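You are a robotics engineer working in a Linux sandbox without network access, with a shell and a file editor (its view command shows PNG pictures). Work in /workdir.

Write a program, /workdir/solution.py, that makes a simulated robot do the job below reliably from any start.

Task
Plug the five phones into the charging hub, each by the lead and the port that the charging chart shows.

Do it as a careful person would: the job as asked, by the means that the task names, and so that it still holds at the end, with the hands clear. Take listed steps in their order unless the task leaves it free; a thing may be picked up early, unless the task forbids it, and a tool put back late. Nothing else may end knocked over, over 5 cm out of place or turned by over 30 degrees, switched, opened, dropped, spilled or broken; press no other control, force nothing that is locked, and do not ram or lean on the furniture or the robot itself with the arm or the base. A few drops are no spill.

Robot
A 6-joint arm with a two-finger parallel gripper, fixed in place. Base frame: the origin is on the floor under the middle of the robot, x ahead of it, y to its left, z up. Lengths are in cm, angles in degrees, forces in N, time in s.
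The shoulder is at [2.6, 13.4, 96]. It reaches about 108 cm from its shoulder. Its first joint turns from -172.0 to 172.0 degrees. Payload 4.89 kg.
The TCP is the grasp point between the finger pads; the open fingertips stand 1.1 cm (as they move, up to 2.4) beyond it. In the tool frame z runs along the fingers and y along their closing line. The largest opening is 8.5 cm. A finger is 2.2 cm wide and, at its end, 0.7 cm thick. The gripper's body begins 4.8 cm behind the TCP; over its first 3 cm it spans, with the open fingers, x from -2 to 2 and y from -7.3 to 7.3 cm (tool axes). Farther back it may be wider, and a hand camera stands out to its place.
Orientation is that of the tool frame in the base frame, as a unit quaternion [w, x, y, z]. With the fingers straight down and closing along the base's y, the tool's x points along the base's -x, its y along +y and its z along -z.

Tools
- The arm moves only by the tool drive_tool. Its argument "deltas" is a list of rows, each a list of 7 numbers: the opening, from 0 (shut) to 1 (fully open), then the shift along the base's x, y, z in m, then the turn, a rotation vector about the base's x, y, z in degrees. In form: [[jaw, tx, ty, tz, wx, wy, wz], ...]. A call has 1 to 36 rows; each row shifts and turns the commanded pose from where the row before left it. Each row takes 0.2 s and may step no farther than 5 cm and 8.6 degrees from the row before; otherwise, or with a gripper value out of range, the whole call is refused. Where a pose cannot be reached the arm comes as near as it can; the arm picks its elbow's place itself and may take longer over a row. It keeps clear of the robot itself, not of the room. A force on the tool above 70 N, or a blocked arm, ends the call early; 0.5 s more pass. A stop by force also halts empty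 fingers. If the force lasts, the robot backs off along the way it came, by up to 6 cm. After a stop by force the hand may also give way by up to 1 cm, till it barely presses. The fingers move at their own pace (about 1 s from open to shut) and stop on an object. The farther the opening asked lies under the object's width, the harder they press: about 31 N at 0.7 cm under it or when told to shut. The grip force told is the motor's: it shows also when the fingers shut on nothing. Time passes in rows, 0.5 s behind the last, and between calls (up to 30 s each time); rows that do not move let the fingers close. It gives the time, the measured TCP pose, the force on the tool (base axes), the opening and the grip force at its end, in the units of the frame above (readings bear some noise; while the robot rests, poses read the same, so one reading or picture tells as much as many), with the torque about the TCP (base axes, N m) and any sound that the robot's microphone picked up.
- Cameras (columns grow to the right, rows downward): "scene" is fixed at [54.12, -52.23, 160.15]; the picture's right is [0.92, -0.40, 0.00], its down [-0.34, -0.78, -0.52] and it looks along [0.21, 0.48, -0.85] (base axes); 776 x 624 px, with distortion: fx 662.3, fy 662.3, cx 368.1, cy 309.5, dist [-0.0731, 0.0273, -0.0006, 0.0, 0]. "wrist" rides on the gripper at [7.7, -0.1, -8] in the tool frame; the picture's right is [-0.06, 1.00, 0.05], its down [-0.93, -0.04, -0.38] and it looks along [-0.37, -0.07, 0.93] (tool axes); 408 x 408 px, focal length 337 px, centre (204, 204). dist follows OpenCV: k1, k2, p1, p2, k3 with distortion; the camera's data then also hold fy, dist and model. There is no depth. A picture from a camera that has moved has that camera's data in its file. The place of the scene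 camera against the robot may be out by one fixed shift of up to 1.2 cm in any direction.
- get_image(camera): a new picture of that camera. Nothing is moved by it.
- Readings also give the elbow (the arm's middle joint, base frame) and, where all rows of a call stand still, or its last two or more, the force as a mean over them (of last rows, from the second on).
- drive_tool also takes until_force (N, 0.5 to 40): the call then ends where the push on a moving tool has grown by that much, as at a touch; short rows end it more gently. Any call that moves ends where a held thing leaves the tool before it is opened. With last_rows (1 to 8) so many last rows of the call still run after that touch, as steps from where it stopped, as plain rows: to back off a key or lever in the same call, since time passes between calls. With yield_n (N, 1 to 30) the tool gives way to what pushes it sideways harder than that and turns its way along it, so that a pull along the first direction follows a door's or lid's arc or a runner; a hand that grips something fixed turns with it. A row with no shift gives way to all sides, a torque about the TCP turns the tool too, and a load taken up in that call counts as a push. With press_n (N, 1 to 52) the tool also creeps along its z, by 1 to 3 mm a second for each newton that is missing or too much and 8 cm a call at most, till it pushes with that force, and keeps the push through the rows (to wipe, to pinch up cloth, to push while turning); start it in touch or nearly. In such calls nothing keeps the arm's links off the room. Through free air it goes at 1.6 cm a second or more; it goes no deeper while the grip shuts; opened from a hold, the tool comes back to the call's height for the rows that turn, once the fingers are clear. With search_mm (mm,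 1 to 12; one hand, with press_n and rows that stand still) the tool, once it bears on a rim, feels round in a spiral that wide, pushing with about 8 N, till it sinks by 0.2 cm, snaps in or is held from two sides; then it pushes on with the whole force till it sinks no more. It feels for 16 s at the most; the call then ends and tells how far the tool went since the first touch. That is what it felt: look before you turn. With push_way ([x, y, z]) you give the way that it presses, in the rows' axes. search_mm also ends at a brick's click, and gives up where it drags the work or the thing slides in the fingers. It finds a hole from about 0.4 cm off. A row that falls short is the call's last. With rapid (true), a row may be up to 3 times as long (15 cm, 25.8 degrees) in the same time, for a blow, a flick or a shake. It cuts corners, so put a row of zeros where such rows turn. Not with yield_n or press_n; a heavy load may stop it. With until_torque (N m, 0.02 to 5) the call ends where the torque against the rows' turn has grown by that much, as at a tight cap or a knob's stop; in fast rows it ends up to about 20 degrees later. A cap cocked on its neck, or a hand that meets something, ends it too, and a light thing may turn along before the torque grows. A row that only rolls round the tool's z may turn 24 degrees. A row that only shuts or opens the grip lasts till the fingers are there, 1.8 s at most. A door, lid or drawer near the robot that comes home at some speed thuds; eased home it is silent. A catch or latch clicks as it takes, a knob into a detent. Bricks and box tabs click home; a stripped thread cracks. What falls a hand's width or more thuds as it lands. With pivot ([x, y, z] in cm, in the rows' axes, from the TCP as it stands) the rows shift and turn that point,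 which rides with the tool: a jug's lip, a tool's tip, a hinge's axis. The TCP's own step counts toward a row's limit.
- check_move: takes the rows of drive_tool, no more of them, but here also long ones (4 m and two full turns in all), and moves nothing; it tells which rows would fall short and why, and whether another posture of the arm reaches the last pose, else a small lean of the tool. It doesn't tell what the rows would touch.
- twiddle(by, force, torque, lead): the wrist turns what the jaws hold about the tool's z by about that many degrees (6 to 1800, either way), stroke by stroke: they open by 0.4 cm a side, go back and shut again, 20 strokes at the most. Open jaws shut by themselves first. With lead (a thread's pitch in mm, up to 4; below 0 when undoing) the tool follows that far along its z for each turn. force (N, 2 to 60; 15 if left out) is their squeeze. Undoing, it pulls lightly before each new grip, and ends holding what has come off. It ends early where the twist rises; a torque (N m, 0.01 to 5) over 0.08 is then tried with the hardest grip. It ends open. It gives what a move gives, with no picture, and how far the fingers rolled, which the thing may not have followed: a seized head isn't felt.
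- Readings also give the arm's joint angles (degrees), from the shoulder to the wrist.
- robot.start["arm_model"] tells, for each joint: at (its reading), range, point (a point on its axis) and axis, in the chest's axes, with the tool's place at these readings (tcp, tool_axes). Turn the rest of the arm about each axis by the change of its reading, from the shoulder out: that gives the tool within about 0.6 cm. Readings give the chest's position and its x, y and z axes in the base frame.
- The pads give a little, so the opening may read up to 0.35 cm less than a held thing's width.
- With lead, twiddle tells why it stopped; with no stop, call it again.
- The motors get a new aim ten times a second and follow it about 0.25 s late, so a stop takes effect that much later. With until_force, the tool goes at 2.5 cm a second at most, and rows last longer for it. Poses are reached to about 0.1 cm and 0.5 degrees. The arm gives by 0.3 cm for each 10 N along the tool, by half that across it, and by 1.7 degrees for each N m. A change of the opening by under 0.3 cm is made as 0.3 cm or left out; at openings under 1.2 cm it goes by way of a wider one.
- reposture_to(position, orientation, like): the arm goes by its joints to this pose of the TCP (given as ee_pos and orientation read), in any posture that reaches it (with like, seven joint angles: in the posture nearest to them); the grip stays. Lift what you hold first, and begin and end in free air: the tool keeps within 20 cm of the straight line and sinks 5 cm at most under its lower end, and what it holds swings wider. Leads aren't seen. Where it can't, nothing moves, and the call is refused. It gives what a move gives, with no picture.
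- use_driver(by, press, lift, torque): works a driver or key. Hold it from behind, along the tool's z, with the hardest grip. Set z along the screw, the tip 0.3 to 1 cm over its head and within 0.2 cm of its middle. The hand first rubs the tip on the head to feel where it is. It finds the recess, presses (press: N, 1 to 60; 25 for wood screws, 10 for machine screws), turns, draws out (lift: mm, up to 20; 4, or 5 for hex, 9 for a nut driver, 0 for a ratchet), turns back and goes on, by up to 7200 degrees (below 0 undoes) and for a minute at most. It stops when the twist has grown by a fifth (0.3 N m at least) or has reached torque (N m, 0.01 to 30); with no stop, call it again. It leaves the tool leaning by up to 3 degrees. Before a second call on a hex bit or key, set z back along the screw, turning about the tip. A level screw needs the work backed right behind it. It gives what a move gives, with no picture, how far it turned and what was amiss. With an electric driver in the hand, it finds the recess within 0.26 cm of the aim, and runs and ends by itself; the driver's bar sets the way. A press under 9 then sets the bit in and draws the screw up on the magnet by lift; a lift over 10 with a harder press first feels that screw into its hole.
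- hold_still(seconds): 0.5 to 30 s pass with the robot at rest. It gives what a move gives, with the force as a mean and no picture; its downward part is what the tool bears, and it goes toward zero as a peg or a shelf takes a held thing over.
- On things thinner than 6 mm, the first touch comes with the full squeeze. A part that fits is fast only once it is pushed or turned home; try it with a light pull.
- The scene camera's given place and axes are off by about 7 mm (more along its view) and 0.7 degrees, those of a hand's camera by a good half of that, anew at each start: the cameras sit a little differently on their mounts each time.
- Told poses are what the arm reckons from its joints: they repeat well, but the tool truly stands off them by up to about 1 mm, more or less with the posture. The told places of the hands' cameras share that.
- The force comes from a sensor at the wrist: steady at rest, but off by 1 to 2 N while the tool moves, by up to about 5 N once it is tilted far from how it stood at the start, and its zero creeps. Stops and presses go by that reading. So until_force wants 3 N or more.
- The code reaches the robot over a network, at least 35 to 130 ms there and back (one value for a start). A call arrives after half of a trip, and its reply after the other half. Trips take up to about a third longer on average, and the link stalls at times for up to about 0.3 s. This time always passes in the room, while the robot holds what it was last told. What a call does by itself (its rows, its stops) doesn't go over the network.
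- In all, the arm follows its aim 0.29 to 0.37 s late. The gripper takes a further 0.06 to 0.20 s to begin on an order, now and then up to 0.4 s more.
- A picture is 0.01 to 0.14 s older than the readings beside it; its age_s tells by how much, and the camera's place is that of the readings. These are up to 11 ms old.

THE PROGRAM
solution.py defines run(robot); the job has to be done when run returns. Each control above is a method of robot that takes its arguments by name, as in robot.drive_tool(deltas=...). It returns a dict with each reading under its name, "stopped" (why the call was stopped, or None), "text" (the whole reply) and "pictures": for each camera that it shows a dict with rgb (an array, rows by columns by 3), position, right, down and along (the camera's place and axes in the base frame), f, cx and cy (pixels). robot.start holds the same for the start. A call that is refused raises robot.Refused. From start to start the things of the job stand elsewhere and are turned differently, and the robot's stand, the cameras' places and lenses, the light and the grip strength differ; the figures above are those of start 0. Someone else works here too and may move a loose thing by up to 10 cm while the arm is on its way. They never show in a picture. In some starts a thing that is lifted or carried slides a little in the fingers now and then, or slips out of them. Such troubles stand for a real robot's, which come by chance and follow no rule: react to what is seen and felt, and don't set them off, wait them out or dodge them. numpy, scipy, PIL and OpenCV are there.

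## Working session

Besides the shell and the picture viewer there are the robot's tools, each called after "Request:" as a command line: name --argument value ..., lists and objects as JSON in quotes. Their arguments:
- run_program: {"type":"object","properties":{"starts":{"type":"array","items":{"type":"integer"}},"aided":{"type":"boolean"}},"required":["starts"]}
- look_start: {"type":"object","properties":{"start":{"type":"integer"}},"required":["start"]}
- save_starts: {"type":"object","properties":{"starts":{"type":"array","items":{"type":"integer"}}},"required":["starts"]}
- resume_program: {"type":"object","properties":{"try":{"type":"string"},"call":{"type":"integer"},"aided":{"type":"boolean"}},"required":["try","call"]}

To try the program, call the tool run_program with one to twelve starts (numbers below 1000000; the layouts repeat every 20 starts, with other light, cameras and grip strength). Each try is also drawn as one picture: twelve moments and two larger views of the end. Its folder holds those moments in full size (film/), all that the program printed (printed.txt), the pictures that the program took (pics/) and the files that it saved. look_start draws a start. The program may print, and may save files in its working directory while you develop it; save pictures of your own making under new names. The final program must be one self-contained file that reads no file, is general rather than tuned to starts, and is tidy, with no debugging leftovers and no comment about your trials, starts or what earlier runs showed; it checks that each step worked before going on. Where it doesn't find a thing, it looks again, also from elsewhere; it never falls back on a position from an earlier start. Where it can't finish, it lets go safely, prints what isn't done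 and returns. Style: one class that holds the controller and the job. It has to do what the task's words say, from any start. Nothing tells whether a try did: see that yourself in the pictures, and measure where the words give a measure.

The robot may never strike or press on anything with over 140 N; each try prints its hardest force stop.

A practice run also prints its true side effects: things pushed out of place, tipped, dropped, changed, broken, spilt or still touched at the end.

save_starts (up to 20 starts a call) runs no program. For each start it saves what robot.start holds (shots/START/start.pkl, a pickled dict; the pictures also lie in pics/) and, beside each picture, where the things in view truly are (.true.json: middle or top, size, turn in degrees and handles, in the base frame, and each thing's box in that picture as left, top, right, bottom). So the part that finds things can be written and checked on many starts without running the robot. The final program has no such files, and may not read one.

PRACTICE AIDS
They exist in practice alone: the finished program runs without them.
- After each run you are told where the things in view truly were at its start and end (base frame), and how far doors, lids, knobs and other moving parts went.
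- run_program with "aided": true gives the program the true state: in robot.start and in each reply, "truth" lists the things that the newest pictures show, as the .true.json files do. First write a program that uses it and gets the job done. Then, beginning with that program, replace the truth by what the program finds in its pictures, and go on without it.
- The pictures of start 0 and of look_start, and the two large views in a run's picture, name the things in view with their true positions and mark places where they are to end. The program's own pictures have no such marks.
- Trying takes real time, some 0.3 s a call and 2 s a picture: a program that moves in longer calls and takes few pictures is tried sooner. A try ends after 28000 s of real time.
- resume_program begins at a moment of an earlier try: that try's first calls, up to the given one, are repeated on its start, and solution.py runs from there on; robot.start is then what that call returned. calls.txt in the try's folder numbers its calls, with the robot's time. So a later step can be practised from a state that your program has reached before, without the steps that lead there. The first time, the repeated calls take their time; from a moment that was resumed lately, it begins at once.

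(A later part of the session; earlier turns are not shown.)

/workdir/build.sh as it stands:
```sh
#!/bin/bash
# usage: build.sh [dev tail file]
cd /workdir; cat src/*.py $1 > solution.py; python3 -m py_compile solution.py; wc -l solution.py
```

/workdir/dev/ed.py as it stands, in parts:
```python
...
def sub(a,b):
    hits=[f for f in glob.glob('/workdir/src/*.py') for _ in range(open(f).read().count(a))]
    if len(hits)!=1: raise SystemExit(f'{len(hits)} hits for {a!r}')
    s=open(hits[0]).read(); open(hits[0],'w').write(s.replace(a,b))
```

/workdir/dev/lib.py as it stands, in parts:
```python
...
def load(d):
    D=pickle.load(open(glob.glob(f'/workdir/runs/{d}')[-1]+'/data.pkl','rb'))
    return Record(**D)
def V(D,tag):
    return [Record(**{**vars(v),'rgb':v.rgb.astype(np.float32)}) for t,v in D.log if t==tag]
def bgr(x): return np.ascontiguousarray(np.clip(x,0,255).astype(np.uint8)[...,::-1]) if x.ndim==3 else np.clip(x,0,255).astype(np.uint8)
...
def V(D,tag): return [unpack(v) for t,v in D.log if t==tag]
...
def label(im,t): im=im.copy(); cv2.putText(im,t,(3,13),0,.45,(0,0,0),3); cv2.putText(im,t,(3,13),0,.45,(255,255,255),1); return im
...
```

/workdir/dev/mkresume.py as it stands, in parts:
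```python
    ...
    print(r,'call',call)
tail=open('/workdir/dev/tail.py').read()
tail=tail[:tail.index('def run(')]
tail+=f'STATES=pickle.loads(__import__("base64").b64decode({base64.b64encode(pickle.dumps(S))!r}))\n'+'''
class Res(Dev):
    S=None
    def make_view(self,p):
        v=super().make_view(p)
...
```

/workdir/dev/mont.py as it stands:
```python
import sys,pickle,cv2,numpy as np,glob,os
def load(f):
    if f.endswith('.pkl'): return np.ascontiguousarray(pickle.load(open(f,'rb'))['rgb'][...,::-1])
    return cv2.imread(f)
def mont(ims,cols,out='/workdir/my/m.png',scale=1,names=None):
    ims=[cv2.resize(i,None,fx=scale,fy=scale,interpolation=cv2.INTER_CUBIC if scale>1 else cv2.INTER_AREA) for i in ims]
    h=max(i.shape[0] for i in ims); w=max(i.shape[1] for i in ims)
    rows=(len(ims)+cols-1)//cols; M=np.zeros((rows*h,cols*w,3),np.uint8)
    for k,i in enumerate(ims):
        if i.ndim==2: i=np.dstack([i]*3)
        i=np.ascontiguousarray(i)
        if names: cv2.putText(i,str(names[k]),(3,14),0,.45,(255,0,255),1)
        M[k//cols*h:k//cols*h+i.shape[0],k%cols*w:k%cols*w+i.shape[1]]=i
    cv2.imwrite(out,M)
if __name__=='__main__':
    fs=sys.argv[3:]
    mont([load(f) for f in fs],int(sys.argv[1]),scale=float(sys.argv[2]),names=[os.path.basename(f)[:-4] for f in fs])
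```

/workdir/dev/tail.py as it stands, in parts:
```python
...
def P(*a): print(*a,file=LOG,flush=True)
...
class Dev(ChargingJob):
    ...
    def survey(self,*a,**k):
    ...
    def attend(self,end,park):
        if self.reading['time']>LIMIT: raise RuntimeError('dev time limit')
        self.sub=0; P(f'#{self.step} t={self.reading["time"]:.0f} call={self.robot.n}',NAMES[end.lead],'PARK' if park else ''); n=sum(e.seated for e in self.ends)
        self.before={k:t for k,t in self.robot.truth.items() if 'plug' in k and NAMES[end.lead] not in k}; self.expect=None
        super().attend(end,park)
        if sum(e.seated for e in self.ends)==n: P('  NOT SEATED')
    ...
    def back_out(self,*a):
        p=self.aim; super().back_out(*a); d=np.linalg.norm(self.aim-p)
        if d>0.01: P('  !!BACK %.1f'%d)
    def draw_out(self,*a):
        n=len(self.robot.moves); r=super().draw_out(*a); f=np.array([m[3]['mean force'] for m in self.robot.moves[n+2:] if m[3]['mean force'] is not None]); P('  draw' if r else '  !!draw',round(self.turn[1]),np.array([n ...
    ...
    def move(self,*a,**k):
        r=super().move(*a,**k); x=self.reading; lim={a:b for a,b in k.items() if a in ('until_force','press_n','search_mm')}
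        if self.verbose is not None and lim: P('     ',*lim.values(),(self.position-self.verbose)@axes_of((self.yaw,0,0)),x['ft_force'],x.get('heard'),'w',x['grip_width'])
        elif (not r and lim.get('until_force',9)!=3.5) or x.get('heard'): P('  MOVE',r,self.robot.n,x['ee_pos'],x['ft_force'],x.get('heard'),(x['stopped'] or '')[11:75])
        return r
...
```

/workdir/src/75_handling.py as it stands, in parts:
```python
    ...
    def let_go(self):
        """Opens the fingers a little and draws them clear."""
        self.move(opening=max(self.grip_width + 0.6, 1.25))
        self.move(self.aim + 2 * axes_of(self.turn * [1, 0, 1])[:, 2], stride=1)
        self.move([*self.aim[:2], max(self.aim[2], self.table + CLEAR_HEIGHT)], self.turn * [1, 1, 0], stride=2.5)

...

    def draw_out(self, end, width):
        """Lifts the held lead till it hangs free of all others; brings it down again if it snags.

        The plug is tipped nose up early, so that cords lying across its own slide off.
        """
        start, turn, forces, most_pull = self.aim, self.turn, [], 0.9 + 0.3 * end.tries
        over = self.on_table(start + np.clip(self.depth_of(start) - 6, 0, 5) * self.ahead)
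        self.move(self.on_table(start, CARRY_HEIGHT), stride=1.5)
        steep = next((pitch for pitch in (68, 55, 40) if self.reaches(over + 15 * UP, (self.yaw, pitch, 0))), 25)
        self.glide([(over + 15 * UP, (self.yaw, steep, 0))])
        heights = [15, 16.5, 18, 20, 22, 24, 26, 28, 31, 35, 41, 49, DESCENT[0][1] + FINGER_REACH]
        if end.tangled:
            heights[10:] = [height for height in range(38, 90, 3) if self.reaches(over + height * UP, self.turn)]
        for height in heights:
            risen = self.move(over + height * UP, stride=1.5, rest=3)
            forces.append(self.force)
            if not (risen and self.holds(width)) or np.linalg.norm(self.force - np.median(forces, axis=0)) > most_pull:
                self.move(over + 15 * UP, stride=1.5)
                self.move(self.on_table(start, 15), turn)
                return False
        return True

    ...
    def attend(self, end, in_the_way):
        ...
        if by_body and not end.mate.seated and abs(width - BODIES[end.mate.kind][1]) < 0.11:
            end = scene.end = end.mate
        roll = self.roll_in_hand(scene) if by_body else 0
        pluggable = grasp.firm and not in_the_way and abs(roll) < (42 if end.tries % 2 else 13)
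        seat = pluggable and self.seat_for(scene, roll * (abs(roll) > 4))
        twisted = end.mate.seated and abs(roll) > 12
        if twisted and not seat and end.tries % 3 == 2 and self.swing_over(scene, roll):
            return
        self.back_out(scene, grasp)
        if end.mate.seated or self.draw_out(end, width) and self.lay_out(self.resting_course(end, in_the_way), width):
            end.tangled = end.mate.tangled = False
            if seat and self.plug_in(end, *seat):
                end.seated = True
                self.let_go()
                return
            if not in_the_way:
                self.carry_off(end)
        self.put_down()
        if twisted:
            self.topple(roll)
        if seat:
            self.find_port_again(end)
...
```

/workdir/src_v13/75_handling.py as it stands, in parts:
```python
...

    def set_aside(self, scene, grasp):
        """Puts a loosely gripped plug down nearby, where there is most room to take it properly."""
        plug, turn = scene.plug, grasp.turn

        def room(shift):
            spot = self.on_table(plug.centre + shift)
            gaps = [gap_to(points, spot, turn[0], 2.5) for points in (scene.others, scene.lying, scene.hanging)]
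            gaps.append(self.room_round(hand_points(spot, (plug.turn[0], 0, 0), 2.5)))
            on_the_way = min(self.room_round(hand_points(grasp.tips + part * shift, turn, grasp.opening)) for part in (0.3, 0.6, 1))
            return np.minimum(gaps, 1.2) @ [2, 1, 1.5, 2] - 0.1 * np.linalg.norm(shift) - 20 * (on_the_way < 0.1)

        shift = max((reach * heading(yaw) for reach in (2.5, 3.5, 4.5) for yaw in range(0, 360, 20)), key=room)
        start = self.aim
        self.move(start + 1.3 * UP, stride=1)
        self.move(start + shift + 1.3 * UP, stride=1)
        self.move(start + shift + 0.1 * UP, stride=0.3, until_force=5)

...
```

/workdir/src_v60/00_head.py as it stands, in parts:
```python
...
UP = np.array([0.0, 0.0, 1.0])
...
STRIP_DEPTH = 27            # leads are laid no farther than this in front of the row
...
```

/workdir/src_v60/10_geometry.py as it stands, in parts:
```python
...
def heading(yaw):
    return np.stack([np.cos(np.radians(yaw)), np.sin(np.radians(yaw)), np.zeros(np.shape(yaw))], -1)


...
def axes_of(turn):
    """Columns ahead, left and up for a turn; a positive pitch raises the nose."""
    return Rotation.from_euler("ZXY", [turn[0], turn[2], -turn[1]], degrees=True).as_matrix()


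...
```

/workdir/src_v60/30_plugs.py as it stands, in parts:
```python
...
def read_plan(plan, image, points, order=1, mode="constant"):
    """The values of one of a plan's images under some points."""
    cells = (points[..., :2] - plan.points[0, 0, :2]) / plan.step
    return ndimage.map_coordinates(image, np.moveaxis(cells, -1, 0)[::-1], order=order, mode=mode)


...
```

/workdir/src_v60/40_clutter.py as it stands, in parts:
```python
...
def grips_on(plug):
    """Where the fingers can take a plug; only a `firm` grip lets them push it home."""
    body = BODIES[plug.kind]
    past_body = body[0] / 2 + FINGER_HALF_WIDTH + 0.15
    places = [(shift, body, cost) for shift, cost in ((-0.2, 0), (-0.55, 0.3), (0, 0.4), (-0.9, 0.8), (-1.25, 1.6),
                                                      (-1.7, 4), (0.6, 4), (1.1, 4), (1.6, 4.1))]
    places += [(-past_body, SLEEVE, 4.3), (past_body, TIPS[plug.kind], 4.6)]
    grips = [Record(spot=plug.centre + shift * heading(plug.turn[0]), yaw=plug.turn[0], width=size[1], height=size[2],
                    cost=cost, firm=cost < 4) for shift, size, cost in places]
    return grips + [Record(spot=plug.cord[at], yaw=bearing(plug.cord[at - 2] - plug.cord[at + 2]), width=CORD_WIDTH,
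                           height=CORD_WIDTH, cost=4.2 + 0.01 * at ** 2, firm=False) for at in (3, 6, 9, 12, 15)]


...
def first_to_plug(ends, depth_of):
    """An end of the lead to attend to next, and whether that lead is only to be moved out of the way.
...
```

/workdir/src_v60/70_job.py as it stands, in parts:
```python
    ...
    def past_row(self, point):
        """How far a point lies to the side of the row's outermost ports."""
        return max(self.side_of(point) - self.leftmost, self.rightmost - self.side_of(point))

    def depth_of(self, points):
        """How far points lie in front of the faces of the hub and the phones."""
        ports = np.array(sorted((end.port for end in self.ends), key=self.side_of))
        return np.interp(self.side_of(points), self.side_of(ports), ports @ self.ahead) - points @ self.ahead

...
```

View /workdir/my/m.png

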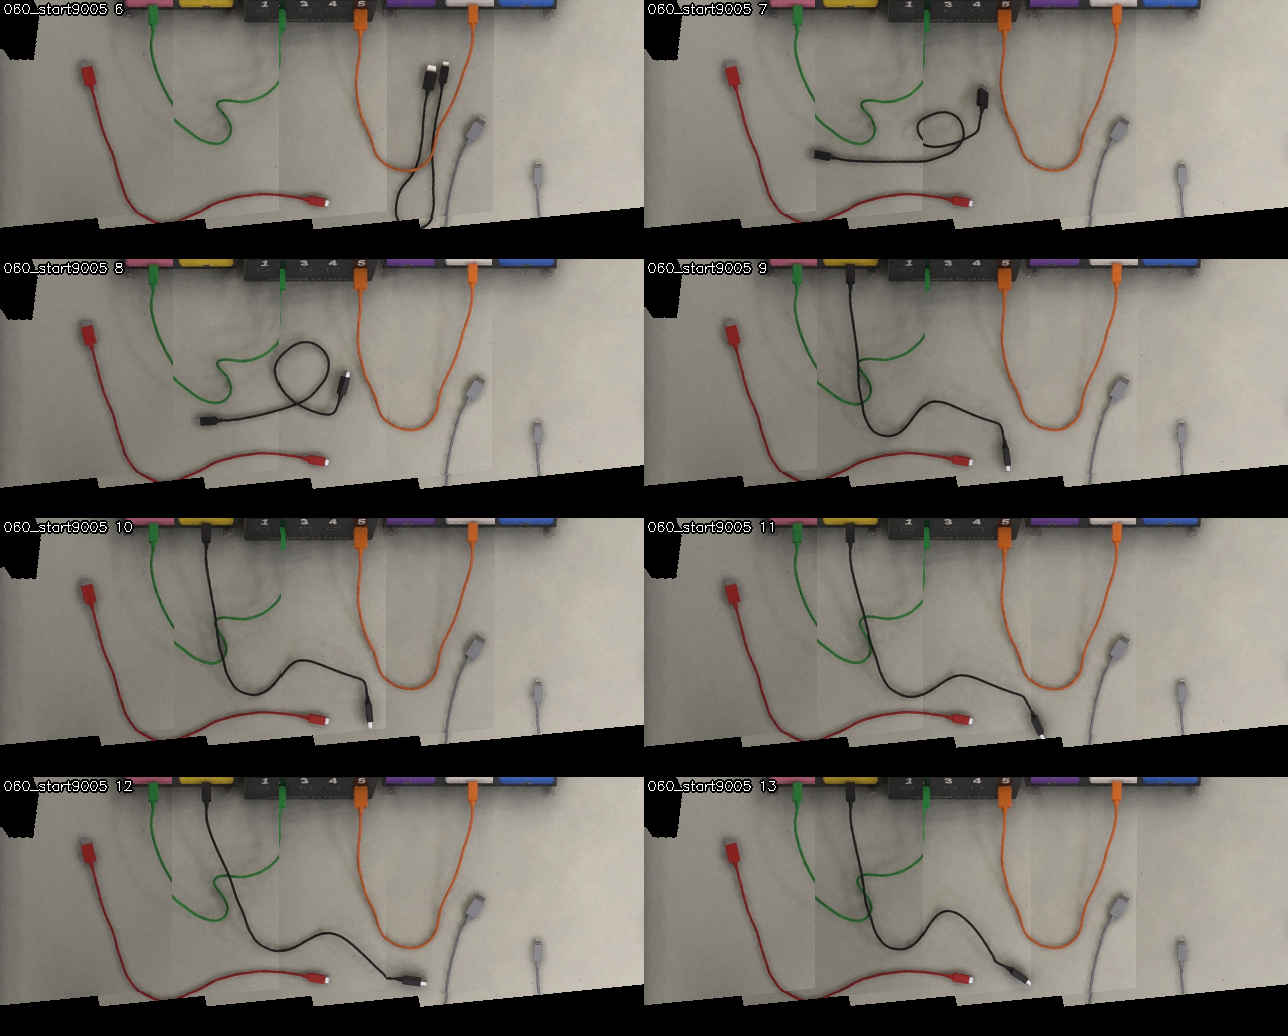

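```bash
cd /workdir && cat dev/lib.py | head -40; cat > /tmp/v.py <<'E'
import sys; sys.path.insert(0,'/workdir/dev')
from lib import *
D=load('060_start9005'); ims=[]
for tag,idx in (('close61',(0,2)),('hand61',(0,)),('close71',(0,1,2)),('hand71',(0,)),('close91',(0,1,2)),('close121',(0,2))):
    vs=V(D,tag)
    for i in idx: ims.append(label(cv2.resize(bgr(vs[i].rgb)[::-1,::-1],(340,340)),f'{tag} {i}'))
mont(ims,4)
E
python3 /tmp/v.py
```

```text
import sys,glob,pickle,time
sys.path.insert(0,'/workdir/dev')
from mont import mont
exec(compile(''.join(open(f).read() for f in sorted(glob.glob('/workdir/src/*.py'))),'/workdir/solution.py','exec'))
np.set_printoptions(precision=2,suppress=True,linewidth=200)
def load(d):
    D=pickle.load(open(glob.glob(f'/workdir/runs/{d}')[-1]+'/data.pkl','rb'))
    return Record(**D)
def V(D,tag):
    return [Record(**{**vars(v),'rgb':v.rgb.astype(np.float32)}) for t,v in D.log if t==tag]
def bgr(x): return np.ascontiguousarray(np.clip(x,0,255).astype(np.uint8)[...,::-1]) if x.ndim==3 else np.clip(x,0,255).astype(np.uint8)
def show(v):
    im=bgr(v.rgb); cs,_=cv2.findContours(v.clear.astype(np.uint8),cv2.RETR_LIST,cv2.CHAIN_APPROX_NONE); cv2.drawContours(im,cs,-1,(0,255,255),1); return im
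NAMES=['red','green','grey','black','orange']
def pname(lead,kind): return ('wide ' if kind=='hub' else 'small ')+NAMES[lead]+' plug'
def prep(D,vs):
    for v in vs:
        v.shares,ok=lead_shares(v,D.leads,D.origin-PORT_HEIGHT*UP,heading(D.yaw)); v.open=ok.astype(np.float32)
    return vs
def err(p,t):
    yaw=t['yaw']+90; c=np.array(t['centre'])+heading(yaw)*(0.1 if p.kind=='phone' else 0)
    return np.r_[(p.centre-c)@axes_of((yaw,0,0)),wrap(p.turn[0]-yaw)]
PAL=np.array([[0,0,255],[0,200,0],[255,200,100],[255,0,255],[0,160,255]],float)
def paint(v): return np.clip(np.tensordot(v.shares,PAL,(0,0))+(v.open<.5)[...,None]*60,0,255).astype(np.uint8)
def crop(v,im,c,half=3.5,size=200,plugs=()):
    px=project(v,c); s=size/(2*half*v.focal[0]/((c-v.position)@v.axes[2]))
    M=np.array([[s,0,size/2-s*px[0]],[0,s,size/2-s*px[1]]]); o=cv2.warpAffine(im,M,(size,size),flags=cv2.INTER_CUBIC)
    for p in plugs:
        for sh,sz in plug_parts(p.kind)[:2]:
            q=project(v,box_corners(p.centre+sh*axes_of(p.turn)[:,0],p.turn,sz))*s+M[:,2]
            cv2.polylines(o,[(cv2.convexHull(q.astype(np.float32))*16).astype(np.int32)],True,(255,255,255) if sh==0 else (0,255,255),1,cv2.LINE_AA,4)
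    return o
class Off(ChargingJob):
    def __init__(s,D):
        s.set_front(D.origin,heading(D.yaw+90)); s.leads=D.leads; s.ends=[]; s.aim=D.origin; s.q=[]
        s.find_station=lambda:(D.hub,D.ports,D.cols); s.read_chart=lambda c:(D.leads,D.phones); s.learn_job()
    def look_at(s,*a,**k): return s.q.pop(0)
def topview(sc,table,size=300,half=6.5):
    v=sc.views[0]; c=sc.plug.centre; pts=lattice(c,heading(-90),np.linspace(-half,half,size),heading(180),np.linspace(-half,half,size))
    im=bgr(sample(v,pts)); px=lambda p:(int((c[1]-p[1]+half)/2/half*size),int((c[0]-p[0]+half)/2/half*size))
```

View /workdir/my/m.png

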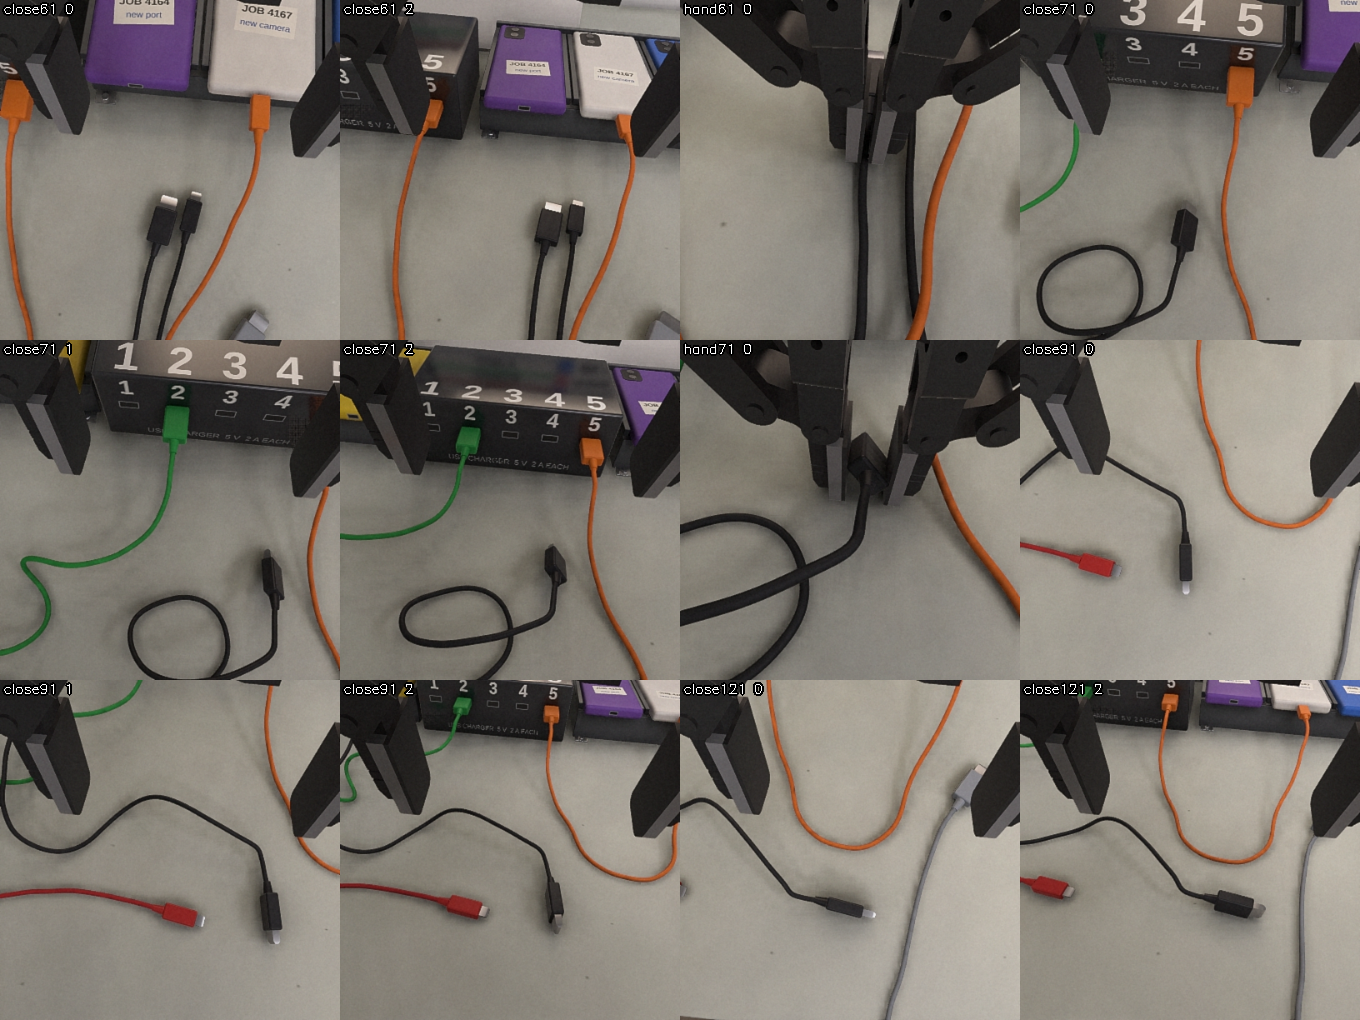

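```bash
cd /workdir && python3 - <<'E'
import glob,re,os
rows=[]
for f in sorted(glob.glob('runs/*/log.txt')):
    r=f.split('/')[1]
    if int(r[:3])<18: continue
    L=open(f).read().splitlines(); fits={}; step=None
    for i,l in enumerate(L):
        m=re.match(r'#(\d+) ',l)
        if m: step=int(m[1]); fits={}
        m=re.match(r'  (\d+) (\w+ \w+ plug) side',l)
        if m and i+1<len(L) and L[i+1].startswith('  fit'): fits[m[2]]=(m[1],L[i+1].split('|')[-1])
        m=re.match(r'  take (\w+ \w+ plug) (\w+) w ([\d.]+)',l)
        if m and m[1] in fits and 'LOOSE' in fits[m[1]][1]:
            nxt=next((x.split()[0] for x in L[i:] if re.match(rf'  \d+ {m[1]} side',x)),None)
            print(r,step,m[1],m[2],m[3],fits[m[1]],'next',nxt,os.path.exists(f'runs/{r}/data.pkl'))
print(len([f for f in glob.glob('runs/*/log.txt') if int(f.split('/')[1][:3])>=18]))
E
```

```text
023_start105 7 wide black plug True 0.27 ('71', ' shift -3.54 skew 1 pitch 0 open 1.25 cost 4.3 LOOSE') next 91 True
023_start111 5 wide black plug True 0.28 ('51', ' shift -3.42 skew -3 pitch 0 open 1.25 cost 4.3 LOOSE') next 71 True
023_start3003 5 wide grey plug True 0.43 ('51', ' shift 2.53 skew 0 pitch 0 open 2.05 cost 4.6 LOOSE') next 62 True
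023_start3003 6 wide grey plug True 0.92 ('62', ' shift 1.10 skew 40 pitch 25 open 4.87 cost 6.3 LOOSE') next 81 True
026_start4000 3 small black plug True 1.28 ('31', ' shift 1.60 skew 0 pitch 0 open 2.05 cost 4.1 LOOSE') next 51 True
026_start4018 2 wide green plug True 1.2 ('21', ' shift 2.52 skew 20 pitch 0 open 2.93 cost 4.9 LOOSE') next 41 True
038_start4003 11 small black plug True 0.92 ('111', ' shift 2.47 skew 0 pitch 0 open 1.30 cost 5.1 LOOSE') next None True
038_start6000 9 wide green plug True 0.28 ('91', ' shift -3.41 skew -2 pitch 0 open 1.25 cost 4.3 LOOSE') next 101 True
038_start6005 7 wide black plug True 0.28 ('71', ' shift -3.47 skew 3 pitch 0 open 1.25 cost 4.3 LOOSE') next 81 True
038_start6011 3 wide black plug True 1.32 ('32', ' shift -1.70 skew 0 pitch 0 open 2.50 cost 4.0 LOOSE') next 51 True
040_start7014 3 small green plug True 0.2 ('31', ' shift -3.35 skew 5 pitch 0 open 1.25 cost 4.3 LOOSE') next 41 True
040_start7018 2 wide green plug True 1.21 ('21', ' shift 2.53 skew 20 pitch 0 open 2.93 cost 5.1 LOOSE') next 31 True
060_start9005 6 wide black plug True 0.28 ('61', ' shift -3.57 skew 1 pitch 0 open 1.25 cost 4.3 LOOSE') next 71 True
060_start9006 3 small green plug True 1.22 ('31', ' shift 1.58 skew 20 pitch 0 open 2.93 cost 4.4 LOOSE') next 41 True
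80
```

```bash
cd /workdir && cat > /tmp/v.py <<'E'
import sys; sys.path.insert(0,'/workdir/dev')
from lib import *
ims=[]
for r,a,b in (('023_start105',71,91),('023_start111',51,71),('038_start6000',91,101),('038_start6005',71,81),('040_start7014',31,41)):
  D=load(r)
  for tag,idx in ((f'close{a}',(0,)),(f'close{b}',(0,1,2))):
    vs=V(D,tag)
    for i in idx: ims.append(label(cv2.resize(bgr(vs[i].rgb)[::-1,::-1][130:,30:380],(300,238)),f'{r} {tag} {i}'))
mont(ims,4)
E
python3 /tmp/v.py; for r in 023_start105:7 023_start111:5 038_start6000:9 038_start6005:7 040_start7014:3; do echo == $r; awk -v s="#${r#*:} " 'index($0,s)==1{p=1} p&&n++<24' runs/${r%:*}/log.txt | grep -v '^      ' | cut -c1-170; done
```

```text
== 023_start105:7
#7 t=578 call=493 black
  71 wide black plug side -17.3 depth 9.0 yaw -15  
  fit z 0.41 [-14.  -3.   2.] sup 0.85 sw -0.02 (array([-0.09, -0.08, -0.1 ]), 0, 90) | shift -3.54 skew 1 pitch 0 open 1.25 cost 4.3 LOOSE
  72 small black plug side -19.4 depth 8.2 yaw -15  
  fit z 0.31 [-13.  -2.   1.] sup 0.89 sw -0.04 (array([ 0.1 , -0.07, -0.1 ]), 0, 90) | shift 2.47 skew 0 pitch 0 open 1.65 cost 4.8 LOOSE
  take wide black plug True w 0.27 F 44.9 tips 0.10 dtable 0.04
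  draw 68 [0.2 0.3 0.5 0.4 0.4 0.6] False
  NOT SEATED
  laid cost 0.1 bend -120 side 30 depth 21 off [2.  0.3 0.4] yaw 32 90 h 0.8
#8 t=678 call=570 black
  81 small black plug side 28.8 depth 22.0 yaw 90  
  fit z 0.30 [88. -2. 13.] sup 0.70 sw 0.06 (array([-0.19,  0.04, -0.07]), -1, 90) | shift -0.20 skew 0 pitch 0 open 2.05 cost 0.0 
  take small black plug True w 1.2 F 44.7 tips 0.13 dtable -0.03
  draw 68 [0.1 0.9 0.4 0.4 0.6 0.2] False
    held -93.0 [ 0.27  0.01 -2.09] 90 to home [-1.56  0.    0.16]
    after -93.0 [ 0.27 -0.01 -2.11] 90 to home [-0.06 -0.01  0.06]
  laid cost 0.5 bend 100 side -19 depth 26 off [-0.2  0.5  0.8] yaw -14 85 h 1.3
#9 t=776 call=637 black
  91 wide black plug side -19.9 depth 26.3 yaw -98  
  fit z 0.77 [-97.  -8.   1.] sup 0.71 sw -0.02 (array([-0.05, -0.08, -0.03]), 0, 85) | shift -0.26 skew 0 pitch 0 open 2.50 cost 0.0 
  take wide black plug True w 1.68 F 44.6 tips 0.36 dtable 0.00
  !!SEAT roll 0 tilt -5 raised 0.32 [-3.35  4.58  0.16]
== 023_start111:5
#5 t=424 call=346 black
  51 wide black plug side -11.6 depth 6.4 yaw -112  
  fit z 0.31 [-111.    0.    1.] sup 0.62 sw -0.01 (array([-0.06,  0.05, -0.17]), 1, 90) | shift -3.42 skew -3 pitch 0 open 1.25 cost 4.3 LOOSE
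  52 small black plug side -10.6 depth 8.3 yaw -90  
  fit z 0.29 [-89.  12.   3.] sup 0.62 sw 0.05 (array([-0.05, -0.1 , -0.09]), 1, 90) | shift -3.70 skew -4 pitch 0 open 1.25 cost 4.3 LOOSE
  take wide black plug True w 0.28 F 33.1 tips 0.09 dtable 0.02
  draw 68 [0.8 1.  0.8 0.9 0.6 0.8] False
  NOT SEATED
  SURVEY? 6 wide orange plug (array([73.49, 26.38, 73.69]), np.float64(1.12)) ([84.1, 31.3, 73.6], 90, [73.1, 74.0])
  SURVEY? 6 small orange plug (array([83.54, 31.33, 73.69]), np.float64(1.1)) ([73.6, 26.6, 73.5], 90, [73.1, 73.9])
  laid cost 0.1 bend -110 side 31 depth 21 off [7.5 1.6 0.4] yaw -158 90 h 0.8
#6 t=534 call=421 black
  61 small black plug side 23.6 depth 22.7 yaw 90  
  fit z 0.18 [93. -1. -2.] sup 0.79 sw 0.04 (array([-0.08,  0.22, -0.18]), 180, 90) | shift -0.20 skew 0 pitch 0 open 2.05 cost 0.0 
  take small black plug True w 1.32 F 33.0 tips 0.13 dtable -0.03
  draw 68 [0.3 0.8 1.1 0.5 0.5 1. ] False
    held 91.0 [ 0.06 -0.01 -2.09] 90 to home [-1.63 -0.09  0.18]
    after 91.0 [ 0.03  0.   -2.12] 90 to home [-0.03 -0.01 -0.02]
  SURVEY? 7 wide orange plug (array([73.64, 26.53, 73.66]), np.float64(1.13)) ([84.1, 31.3, 73.6], 90, [73.1, 74.0])
  SURVEY? 7 small orange plug (array([83.54, 31.33, 73.66]), np.float64(1.1)) ([73.6, 26.6, 73.5], 90, [73.1, 73.9])
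  laid cost 0.1 bend 90 side -22 depth 25 off [10.2 -3.   0.6] yaw 163 93 h 1.1
#7 t=634 call=488 black
== 038_start6000:9
#9 t=770 call=646 green 
  91 wide green plug side 18.6 depth 3.9 yaw 8  
  fit z 0.53 [ 8. -2.  3.] sup 0.86 sw -0.03 (array([-0.03,  0.02,  0.05]), 0, 90) | shift -3.41 skew -2 pitch 0 open 1.25 cost 4.3 LOOSE
  92 small green plug side 17.0 depth 2.4 yaw 30  
  fit z 0.40 [29. -0.  2.] sup 0.85 sw -0.03 (array([0.11, 0.05, 0.02]), 1, 90) | shift -6.11 skew 9 pitch 0 open 1.25 cost 7.5 LOOSE SWEEP
  take wide green plug True w 0.28 F 33.2 tips 0.08 dtable 0.06
  draw 68 [0.4 0.1 0.1 0.2 0.4 0.3 0.3 0.2 0.2 0.5 0.1 0.3] False
  NOT SEATED
  laid cost 0.4 bend -120 side 31 depth 16 off [5.5 2.3 0.3] yaw -177 90 h 0.8
#10 t=880 call=739 green 
  101 wide green plug side 2.5 depth 10.1 yaw -15  
  fit z 0.73 [-14. -13.  -2.] sup 0.90 sw -0.06 (array([-0.02,  0.04,  0.11]), 180, 78) | shift 1.45 skew 0 pitch 0 open 2.50 cost 4.1 LOOSE
  102 small green plug side 24.9 depth 16.4 yaw 60  
  fit z 0.35 [61. -2. -7.] sup 0.92 sw -0.03 (array([0.09, 0.13, 0.03]), 179, 90) | shift -0.20 skew 0 pitch 0 open 2.05 cost 0.0 
  take small green plug True w 1.28 F 33.2 tips 0.11 dtable -0.05
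  draw 68 [0.3 0.1 0.2 0.2 0.3 0.3 0.4 0.1 0.4 0.3 0.1 0.3] False
    held 89.0 [ 0.13 -0.09 -2.11] 93 to home [-1.52 -0.11  0.17]
    after 89.0 [ 0.11 -0.06 -2.19] 92 to home [-0.02  0.   -0.13]
  laid cost 0.2 bend 80 side -14 depth 27 off [ 6.  -0.8  0.6] yaw 162 84 h 1.4
#11 t=996 call=829 green 
  111 wide green plug side -8.0 depth 24.9 yaw -120  
  fit z 0.59 [-119.   -7.   -4.] sup 0.93 sw -0.05 (array([-0.  ,  0.04,  0.02]), -180, 84) | shift -0.23 skew 0 pitch 0 open 2.50 cost 0.0 
== 038_start6005:7
#7 t=634 call=499 black 
  71 wide black plug side -17.2 depth 9.0 yaw -15  
  fit z 0.40 [-14.  -3.   2.] sup 0.82 sw -0.02 (array([ 0.01, -0.01, -0.06]), 0, 90) | shift -3.47 skew 3 pitch 0 open 1.25 cost 4.3 LOOSE
  72 small black plug side -19.2 depth 8.2 yaw -15  
  fit z 0.24 [-13.  -2.   2.] sup 0.81 sw -0.03 (array([ 0.16,  0.01, -0.12]), 0, 90) | shift -4.31 skew -2 pitch 0 open 1.25 cost 4.7 LOOSE
  take wide black plug True w 0.28 F 33.0 tips 0.11 dtable 0.02
  draw 68 [0.7 0.2 0.4 0.5 0.3 0.5 0.5 0.3 0.6 0.7 0.4 0.8] False
  NOT SEATED
  laid cost 0.1 bend -120 side 30 depth 21 off [2.3 0.2 0.3] yaw 28 90 h 0.8
#8 t=749 call=583 black 
  81 wide black plug side -3.5 depth 10.8 yaw 0  
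  fit z 0.71 [-2. -9. 10.] sup 0.86 sw -0.04 (array([-0.03,  0.02, -0.03]), 0, 81) | shift -0.28 skew 0 pitch 0 open 2.50 cost 0.0 
  take wide black plug True w 1.84 F 32.3 tips 0.14 dtable -0.06
  !!SEAT roll 10 tilt -7 raised 0.26 [ -3.3    6.74 -10.23]
  !!draw 0 [0.2 0.5 0.4 0.2 0.3 1.  0.5 2.1] False
  port moved [0. 0. 0.]
  NOT SEATED
#9 t=835 call=652 black 
  91 wide black plug side -5.6 depth 11.5 yaw -22  
  fit z 0.66 [-24.  -1.  -6.] sup 0.74 sw -0.02 (array([-0.03,  0.06, -0.14]), 0, 90) | shift -0.20 skew 0 pitch 0 open 2.50 cost 1.6 SWEEP
  92 small black plug side 20.0 depth 20.7 yaw 128  
  fit z 0.36 [123.  -1.   6.] sup 0.92 sw -0.05 (array([-0.11,  0.09, -0.04]), 0, 90) | shift -0.20 skew 0 pitch 0 open 2.05 cost 0.0 
  take small black plug True w 1.2 F 32.5 tips 0.12 dtable 0.04
  draw 68 [0.5 0.4 0.1 0.6 0.7 0.4 0.5 0.6 0.9 0.6 0.7 0.3] False
== 040_start7014:3
#3 t=300 call=228 green 
  31 small green plug side 28.8 depth 17.7 yaw 45  
  fit z 0.64 [ 48.   0. -10.] sup 0.84 sw 0.02 (array([ 0.12,  0.14, -0.09]), 0, 90) | shift -3.35 skew 5 pitch 0 open 1.25 cost 4.3 LOOSE
  take small green plug True w 0.2 F 27.8 tips 0.11 dtable 0.02
  !!BACK 3.0
  NOT SEATED
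#4 t=361 call=279 green 
  41 small green plug side 29.5 depth 16.3 yaw 52  
  fit z 0.66 [55.  0. -5.] sup 0.87 sw 0.01 (array([ 0.18,  0.18, -0.05]), 179, 93) | shift -0.20 skew 0 pitch 0 open 1.70 cost 2.0 SHALLOW
  take small green plug True w 1.32 F 28.0 tips 0.44 dtable 0.00
  !!SEAT roll 0 tilt 0 raised 0.28 [-2.5  -0.25  0.26]
    held 88.0 [-0.02 -0.06 -2.19] 92 to home [-1.61  0.02 -0.06]
    after 87.0 [-0.04 -0.04 -2.12] 92 to home [-0.21 -0.02 -0.06]
#5 t=424 call=334 black 
  51 wide black plug side -15.1 depth 5.4 yaw 15  
  fit z 0.35 [18. -0.  2.] sup 0.85 sw -0.03 (array([ 0.02,  0.06, -0.06]), -1, 90) | shift -0.20 skew 0 pitch 0 open 2.50 cost 0.0 
  take wide black plug True w 1.72 F 27.5 tips 0.14 dtable -0.03
  draw 68 [0.3 0.1 0.3 0.1 0.2 0.2 0.1 0.2 0.2 0.1 0.1 0.1] False
  !!  held -93.0 [ 0.15  0.01 -2.49] 102 to home [-1.67  0.1  -0.27]
```

View /workdir/my/m.png

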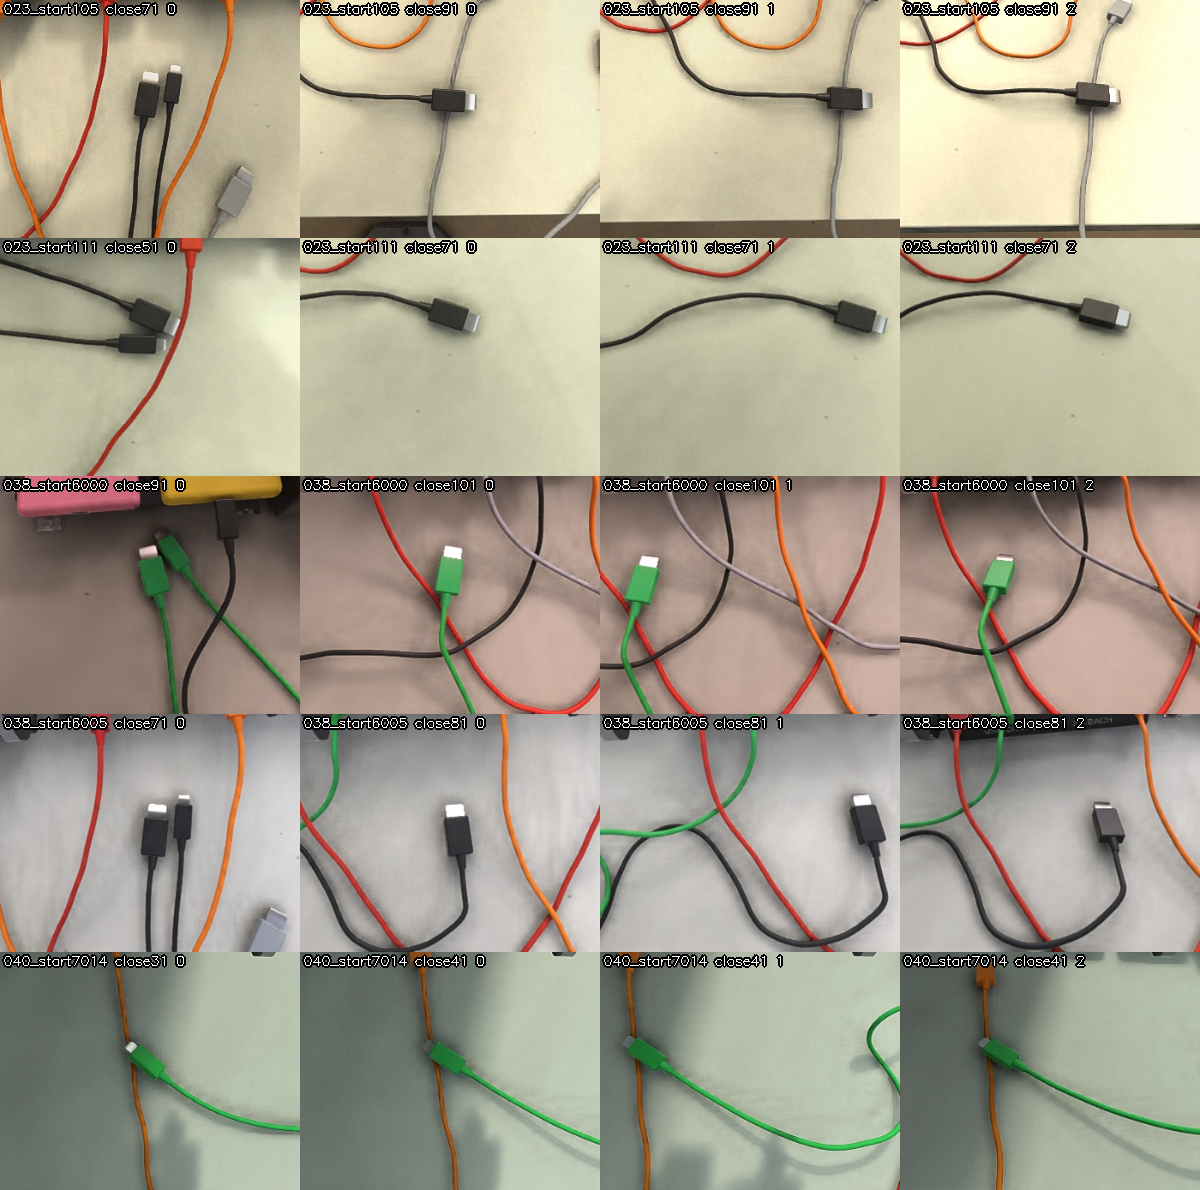

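```bash
cd /workdir && for f in runs/0[2-6]*/log.txt; do n=$(grep -c TOPPLE $f); s=$(grep -c '^#' $f); if [ $n -gt 0 ]; then echo "$f topples $n steps $s $(cat $(dirname $f)/printed.txt | tail -1) $(grep TOPPLE $f | awk '{printf "%s/%s ",$3,$4}')"; fi; done; grep -l 'seated' runs/0[2-6]*/printed.txt | wc -l; grep -h 'SEAT roll' runs/0[3-6]*/log.txt | awk '$3!=0' | head -40; sed -n 1,101p src/10_geometry.py; grep -n "def plan_of" -A22 src/30_plugs.py; sed -n 183,196p src/75_handling.py
```

```text
runs/021_start22/log.txt topples 1 steps 2  / 
runs/023_start4012/log.txt topples 5 steps 16 seated 9 steps 18 / / / / / 
runs/026_start4014/log.txt topples 1 steps 13 seated 10 steps 14 / 
runs/040_start7003/log.txt topples 1 steps 18 seated 10 steps 19 / 
runs/040_start7023/log.txt topples 7 steps 17 seated 9 steps 17 / / / / / / / 
runs/046_start4014/log.txt topples 1 steps 2  90.0/2.7 
runs/047_start7023/log.txt topples 2 steps 3  -90.0/1.4 90.0/1.3 
runs/048_start4012/log.txt topples 6 steps 6  -90.0/1.9 34/2.1 -42/1.8 -90.0/1.4 90.0/1.8 36/1.4 
runs/060_start9005/log.txt topples 5 steps 17 seated 9 steps 18 -90.0/1.7 90.0/1.8 90.0/3.1 -90.0/2.2 90.0/2.2 
runs/060_start9014/log.txt topples 1 steps 12 seated 10 steps 12 -90.0/1.3 
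60
  !!SEAT roll 10 tilt -24 raised 0.68 [  4.61  24.23 -10.01]
  !!SEAT roll 6 tilt 0 raised -0.00 [ 2.62  0.07 -5.91]
  !!SEAT roll 10 tilt -7 raised 0.26 [ -3.3    6.74 -10.23]
  !!SEAT roll 14 tilt 0 raised 0.23 [  0.11   0.1  -14.06]
  !!SEAT roll -36 tilt 0 raised 0.04 None
  !!SEAT roll -18 tilt -0 raised 0.11 [ 4.66 -0.29 18.18]


# ---------------------------------------------------------------- geometry

def changed(record, **fields):
    return Record(**{**vars(record), **fields})


def heading(yaw):
    return np.stack([np.cos(np.radians(yaw)), np.sin(np.radians(yaw)), np.zeros(np.shape(yaw))], -1)


def bearing(vector):
    return float(np.degrees(np.arctan2(vector[1], vector[0])))


def wrap(angle):
    return (angle + 180.0) % 360.0 - 180.0


def axes_of(turn):
    """Columns ahead, left and up for a turn; a positive pitch raises the nose."""
    return Rotation.from_euler("ZXY", [turn[0], turn[2], -turn[1]], degrees=True).as_matrix()


def turn_of(axes):
    yaw, roll, dip = Rotation.from_matrix(axes).as_euler("ZXY", degrees=True)
    return np.array([yaw, -dip, roll])


def steps(half, step):
    return np.arange(-round(half / step), round(half / step) + 1) * step


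def lattice(origin, along, us, across, vs):
    """Points of a plane, with `us` along the columns and `vs` down the rows."""
    return origin + us[None, :, None] * along + vs[:, None, None] * across


def project(view, points):
    local = (np.asarray(points) - view.position) @ view.axes.T
    return local[..., :2] / np.maximum(local[..., 2:], 0.5) * view.focal + view.centre


def ray(view, pixels):
    flat = (np.asarray(pixels, float) - view.centre) / view.focal
    way = np.concatenate([flat, np.ones(flat.shape[:-1] + (1,))], -1) @ view.axes
    return way / np.linalg.norm(way, axis=-1, keepdims=True)


def on_level(view, pixels, height):
    way = ray(view, pixels)
    return view.position + way * (height - view.position[2]) / np.minimum(way[..., 2:], -1e-3)


def triangulate(sightings):
    """The point nearest to the rays of (view, pixel) pairs, and its largest miss."""
    across = [np.eye(3) - np.outer(ray(v, px), ray(v, px)) for v, px in sightings]
    places = [view.position for view, _ in sightings]
    point = np.linalg.lstsq(sum(across), sum(a @ p for a, p in zip(across, places)), rcond=None)[0]
    return point, max(np.linalg.norm(a @ (point - p)) for a, p in zip(across, places))


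def sample(view, points, image=None):
    """An image of the view (its colours if left out) at a 2-D array of points."""
    pixels = project(view, points).astype(np.float32)
    return cv2.remap(view.rgb if image is None else image, pixels[..., 0], pixels[..., 1],
                     cv2.INTER_LINEAR, borderMode=cv2.BORDER_REPLICATE)


def in_sight(view, points):
    pixels = np.rint(project(view, points)).astype(int)
    rows, columns = view.clear.shape
    return view.clear[np.clip(pixels[..., 1], 0, rows - 1), np.clip(pixels[..., 0], 0, columns - 1)]


def remounted(view, error):
    """The view with its camera shifted and turned by six numbers in its own axes."""
    return changed(view, position=view.position + error[:3] @ view.axes,
                   axes=Rotation.from_rotvec(error[3:]).as_matrix() @ view.axes)


def vertex(before, at, after):
    """Offset of the top of a parabola through three equally spaced values."""
    return np.clip(0.5 * (before - after) / np.minimum(before - 2 * at + after, -1e-9), -1, 1)


def disc(radius):
    return cv2.getStructuringElement(cv2.MORPH_ELLIPSE, (2 * int(radius) + 1,) * 2)


def peaks(scores, least, apart):
    """Rows and columns of the local maxima over `least`."""
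    return np.argwhere((scores > least) & (scores >= ndimage.maximum_filter(scores, apart)))


def chroma(rgb):
    """A colour's hue and saturation as a complex number, of length 0 to 1."""
    rgb = np.asarray(rgb, np.float32)
    red, green, blue = rgb[..., 0], rgb[..., 1], rgb[..., 2]
    return (red - (green + blue) / 2 + 0.866j * (green - blue)) / np.maximum(rgb.max(-1), 1e-3)
101:def plan_of(views, middle, half_x, half_y, step=0.15):
102-    """The leads' shares on the level of `middle`, mostly from the views that look straight down."""
103-    points = lattice(middle, heading(0), steps(half_x, step), heading(90), steps(half_y, step))
104-    total, weights = 0.0, 1e-6
105-    for view in views:
106-        sight, pixels = points - view.position, project(view, points).astype(np.float32)
107-        steep = (sight[..., 2] ** 2 / (sight ** 2).sum(-1)) ** 4
108-        total += steep * np.array([cv2.remap(share, pixels, None, cv2.INTER_LINEAR) for share in view.shares])
109-        weights += steep * cv2.remap(view.open.astype(np.float32), pixels, None, cv2.INTER_LINEAR)
110-    return Record(points=points, step=step, shares=(total / weights).astype(np.float32))
111-
112-
113-def read_plan(plan, image, points, order=1, mode="constant"):
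114-    """The values of one of a plan's images under some points."""
115-    cells = (points[..., :2] - plan.points[0, 0, :2]) / plan.step
116-    return ndimage.map_coordinates(image, np.moveaxis(cells, -1, 0)[::-1], order=order, mode=mode)
117-
118-
119-def cord_behind(plan, plug):
120-    """The arc along which a thin cord of the plug's colour leaves its back, and how clearly (0 to 1)."""
121-    yaws = plug.turn[0] + steps(20, 4)[:, None, None] + steps(18, 2)[None, :, None] * np.arange(1, 19) * 0.3
122-    start = plug.centre - (BODIES[plug.kind][0] / 2 + SLEEVE[0]) * heading(plug.turn[0])
123-    arcs, aside = start - 0.3 * np.cumsum(heading(yaws), axis=2), 0.6 * heading(yaws + 90)
        stops = []
        for at in range(DESCENT[0][0], 3, -3):
            place = course.points[at] + (np.interp(at, *np.transpose(DESCENT[::-1])) + 2) * UP
            upright = stops and not any(stops[-1][1][1:])
            stops.append((place, [course.yaws[at], 0, 0] if upright else self.leaning(place, course.yaws[at])))
        self.glide(stops[:1])
        self.glide(stops[1:])
        return self.holds(width)

    # ------------------------------------------------------------ plugging in

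    def seat_for(self, scene, roll):
        """The hand's pose that sets the plug just taken in its port; None if there is no room for it."""
        size, lying = BODIES[scene.end.kind], axes_of((turn_of(self.hand)[0], scene.tilt, 0)) @ axes_of((0, 0, roll))
```

```bash
cd /workdir && diff -r src src_v60 && cat dev/ed.py && cat > /tmp/e.py <<'E'
import sys; sys.path.insert(0,'/workdir/dev')
from ed import *
sub('''    def draw_out(self, end, width):''','''    def set_aside(self, plug):
        """Shifts the plug just taken to clear table close by, if there is any, for a better grip on it."""
        room = ndimage.distance_transform_edt(cv2.blur(self.plan.shares.max(0), (3, 3)) < 0.3) * self.plan.step
        shifts = 5 * heading(np.arange(0, 360, 15))
        spots = plug.centre + shifts
        gaps = read_plan(self.plan, room, spots) * [5 < self.depth_of(spot) < STRIP_DEPTH and self.past_row(spot) < 8
                                                    for spot in spots]
        if gaps.max() < 3:
            return False
        self.move(self.aim + 0.5 * UP, stride=0.5)
        self.move(self.aim + shifts[gaps.argmax()], stride=0.5, until_force=4)
        self.move(self.aim - 0.4 * UP, stride=0.2, until_force=4)
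        self.let_go()
        return True

    def draw_out(self, end, width):''')
sub('''        self.back_out(scene, grasp)
        if end.mate.seated or''','''        if not (grasp.firm or in_the_way) and end.tries == 1 and self.set_aside(scene.plug):
            return
        self.back_out(scene, grasp)
        if end.mate.seated or''')
sub('''                end.seated = True
                self.let_go()''','''                end.seated, end.mate.tries = True, 0
                self.let_go()''')
sub('cost=4.2 + 0.01 * at ** 2','cost=4.9 + 0.01 * at ** 2')
E
python3 /tmp/e.py && python3 - <<'E'
import re
t=open('/workdir/dev/tail.py').read()
if 'set_aside' not in t:
    t=t.replace("    def draw_out(self,*a):","    def set_aside(self,p):\n        a=self.aim; r=super().set_aside(p); P('  !!ASIDE',r,(self.aim-a)@axes_of((self.yaw,0,0))); return r\n    def draw_out(self,*a):")
    open('/workdir/dev/tail.py','w').write(t)
E
cat > dev/b5.py <<'E'
def body(j):
    n=sum(e.seated for e in j.ends)
    for k in range(8):
        j.survey(); e,p=first_to_plug(j.ends,j.depth_of)
        m=sum(e.seated for e in j.ends)
        if not e or m>n and m%2==0: break
        j.attend(e,p)
E
cd dev && python3 mkresume.py b5.py 060_start9005:6 038_start6000:9 023_start111:5 060_start9006:3 040_start7018:2 && cd .. && ./build.sh dev/tail_r.py
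```

```text
import re,glob
def put(code):
    """replace the def with the same name (same indentation) in src/"""
    code=code.strip('\n')+'\n'
    ind,name=re.match(r'(?: *@\w+\n)?( *)def (\w+)',code).groups()
    for f in sorted(glob.glob('/workdir/src/*.py')):
        s=open(f).read()
        m=re.search(rf'^(?:{ind}@\w+\n)?{ind}def {name}\(.*?\n(?=\n*(?:^ {{0,{len(ind)}}}\S|\Z))',s,re.S|re.M)
        if m: open(f,'w').write(s[:m.start()]+code+s[m.end():]); return
    raise SystemExit('not found '+name)
def drop(name,ind=''):
    for f in sorted(glob.glob('/workdir/src/*.py')):
        s=open(f).read()
        m=re.search(rf'\n+^(?:{ind}@\w+\n)?{ind}def {name}\(.*?\n(?=\n*(?:^ {{0,{len(ind)}}}\S|\Z))',s,re.S|re.M)
        if m: open(f,'w').write(s[:m.start()]+'\n'+s[m.end():]); return
    raise SystemExit('not found '+name)
def sub(a,b):
    hits=[f for f in glob.glob('/workdir/src/*.py') for _ in range(open(f).read().count(a))]
    if len(hits)!=1: raise SystemExit(f'{len(hits)} hits for {a!r}')
    s=open(hits[0]).read(); open(hits[0],'w').write(s.replace(a,b))
060_start9005 call 417
038_start6000 call 646
023_start111 call 346
060_start9006 call 213
040_start7018 call 157
1711 solution.py
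```

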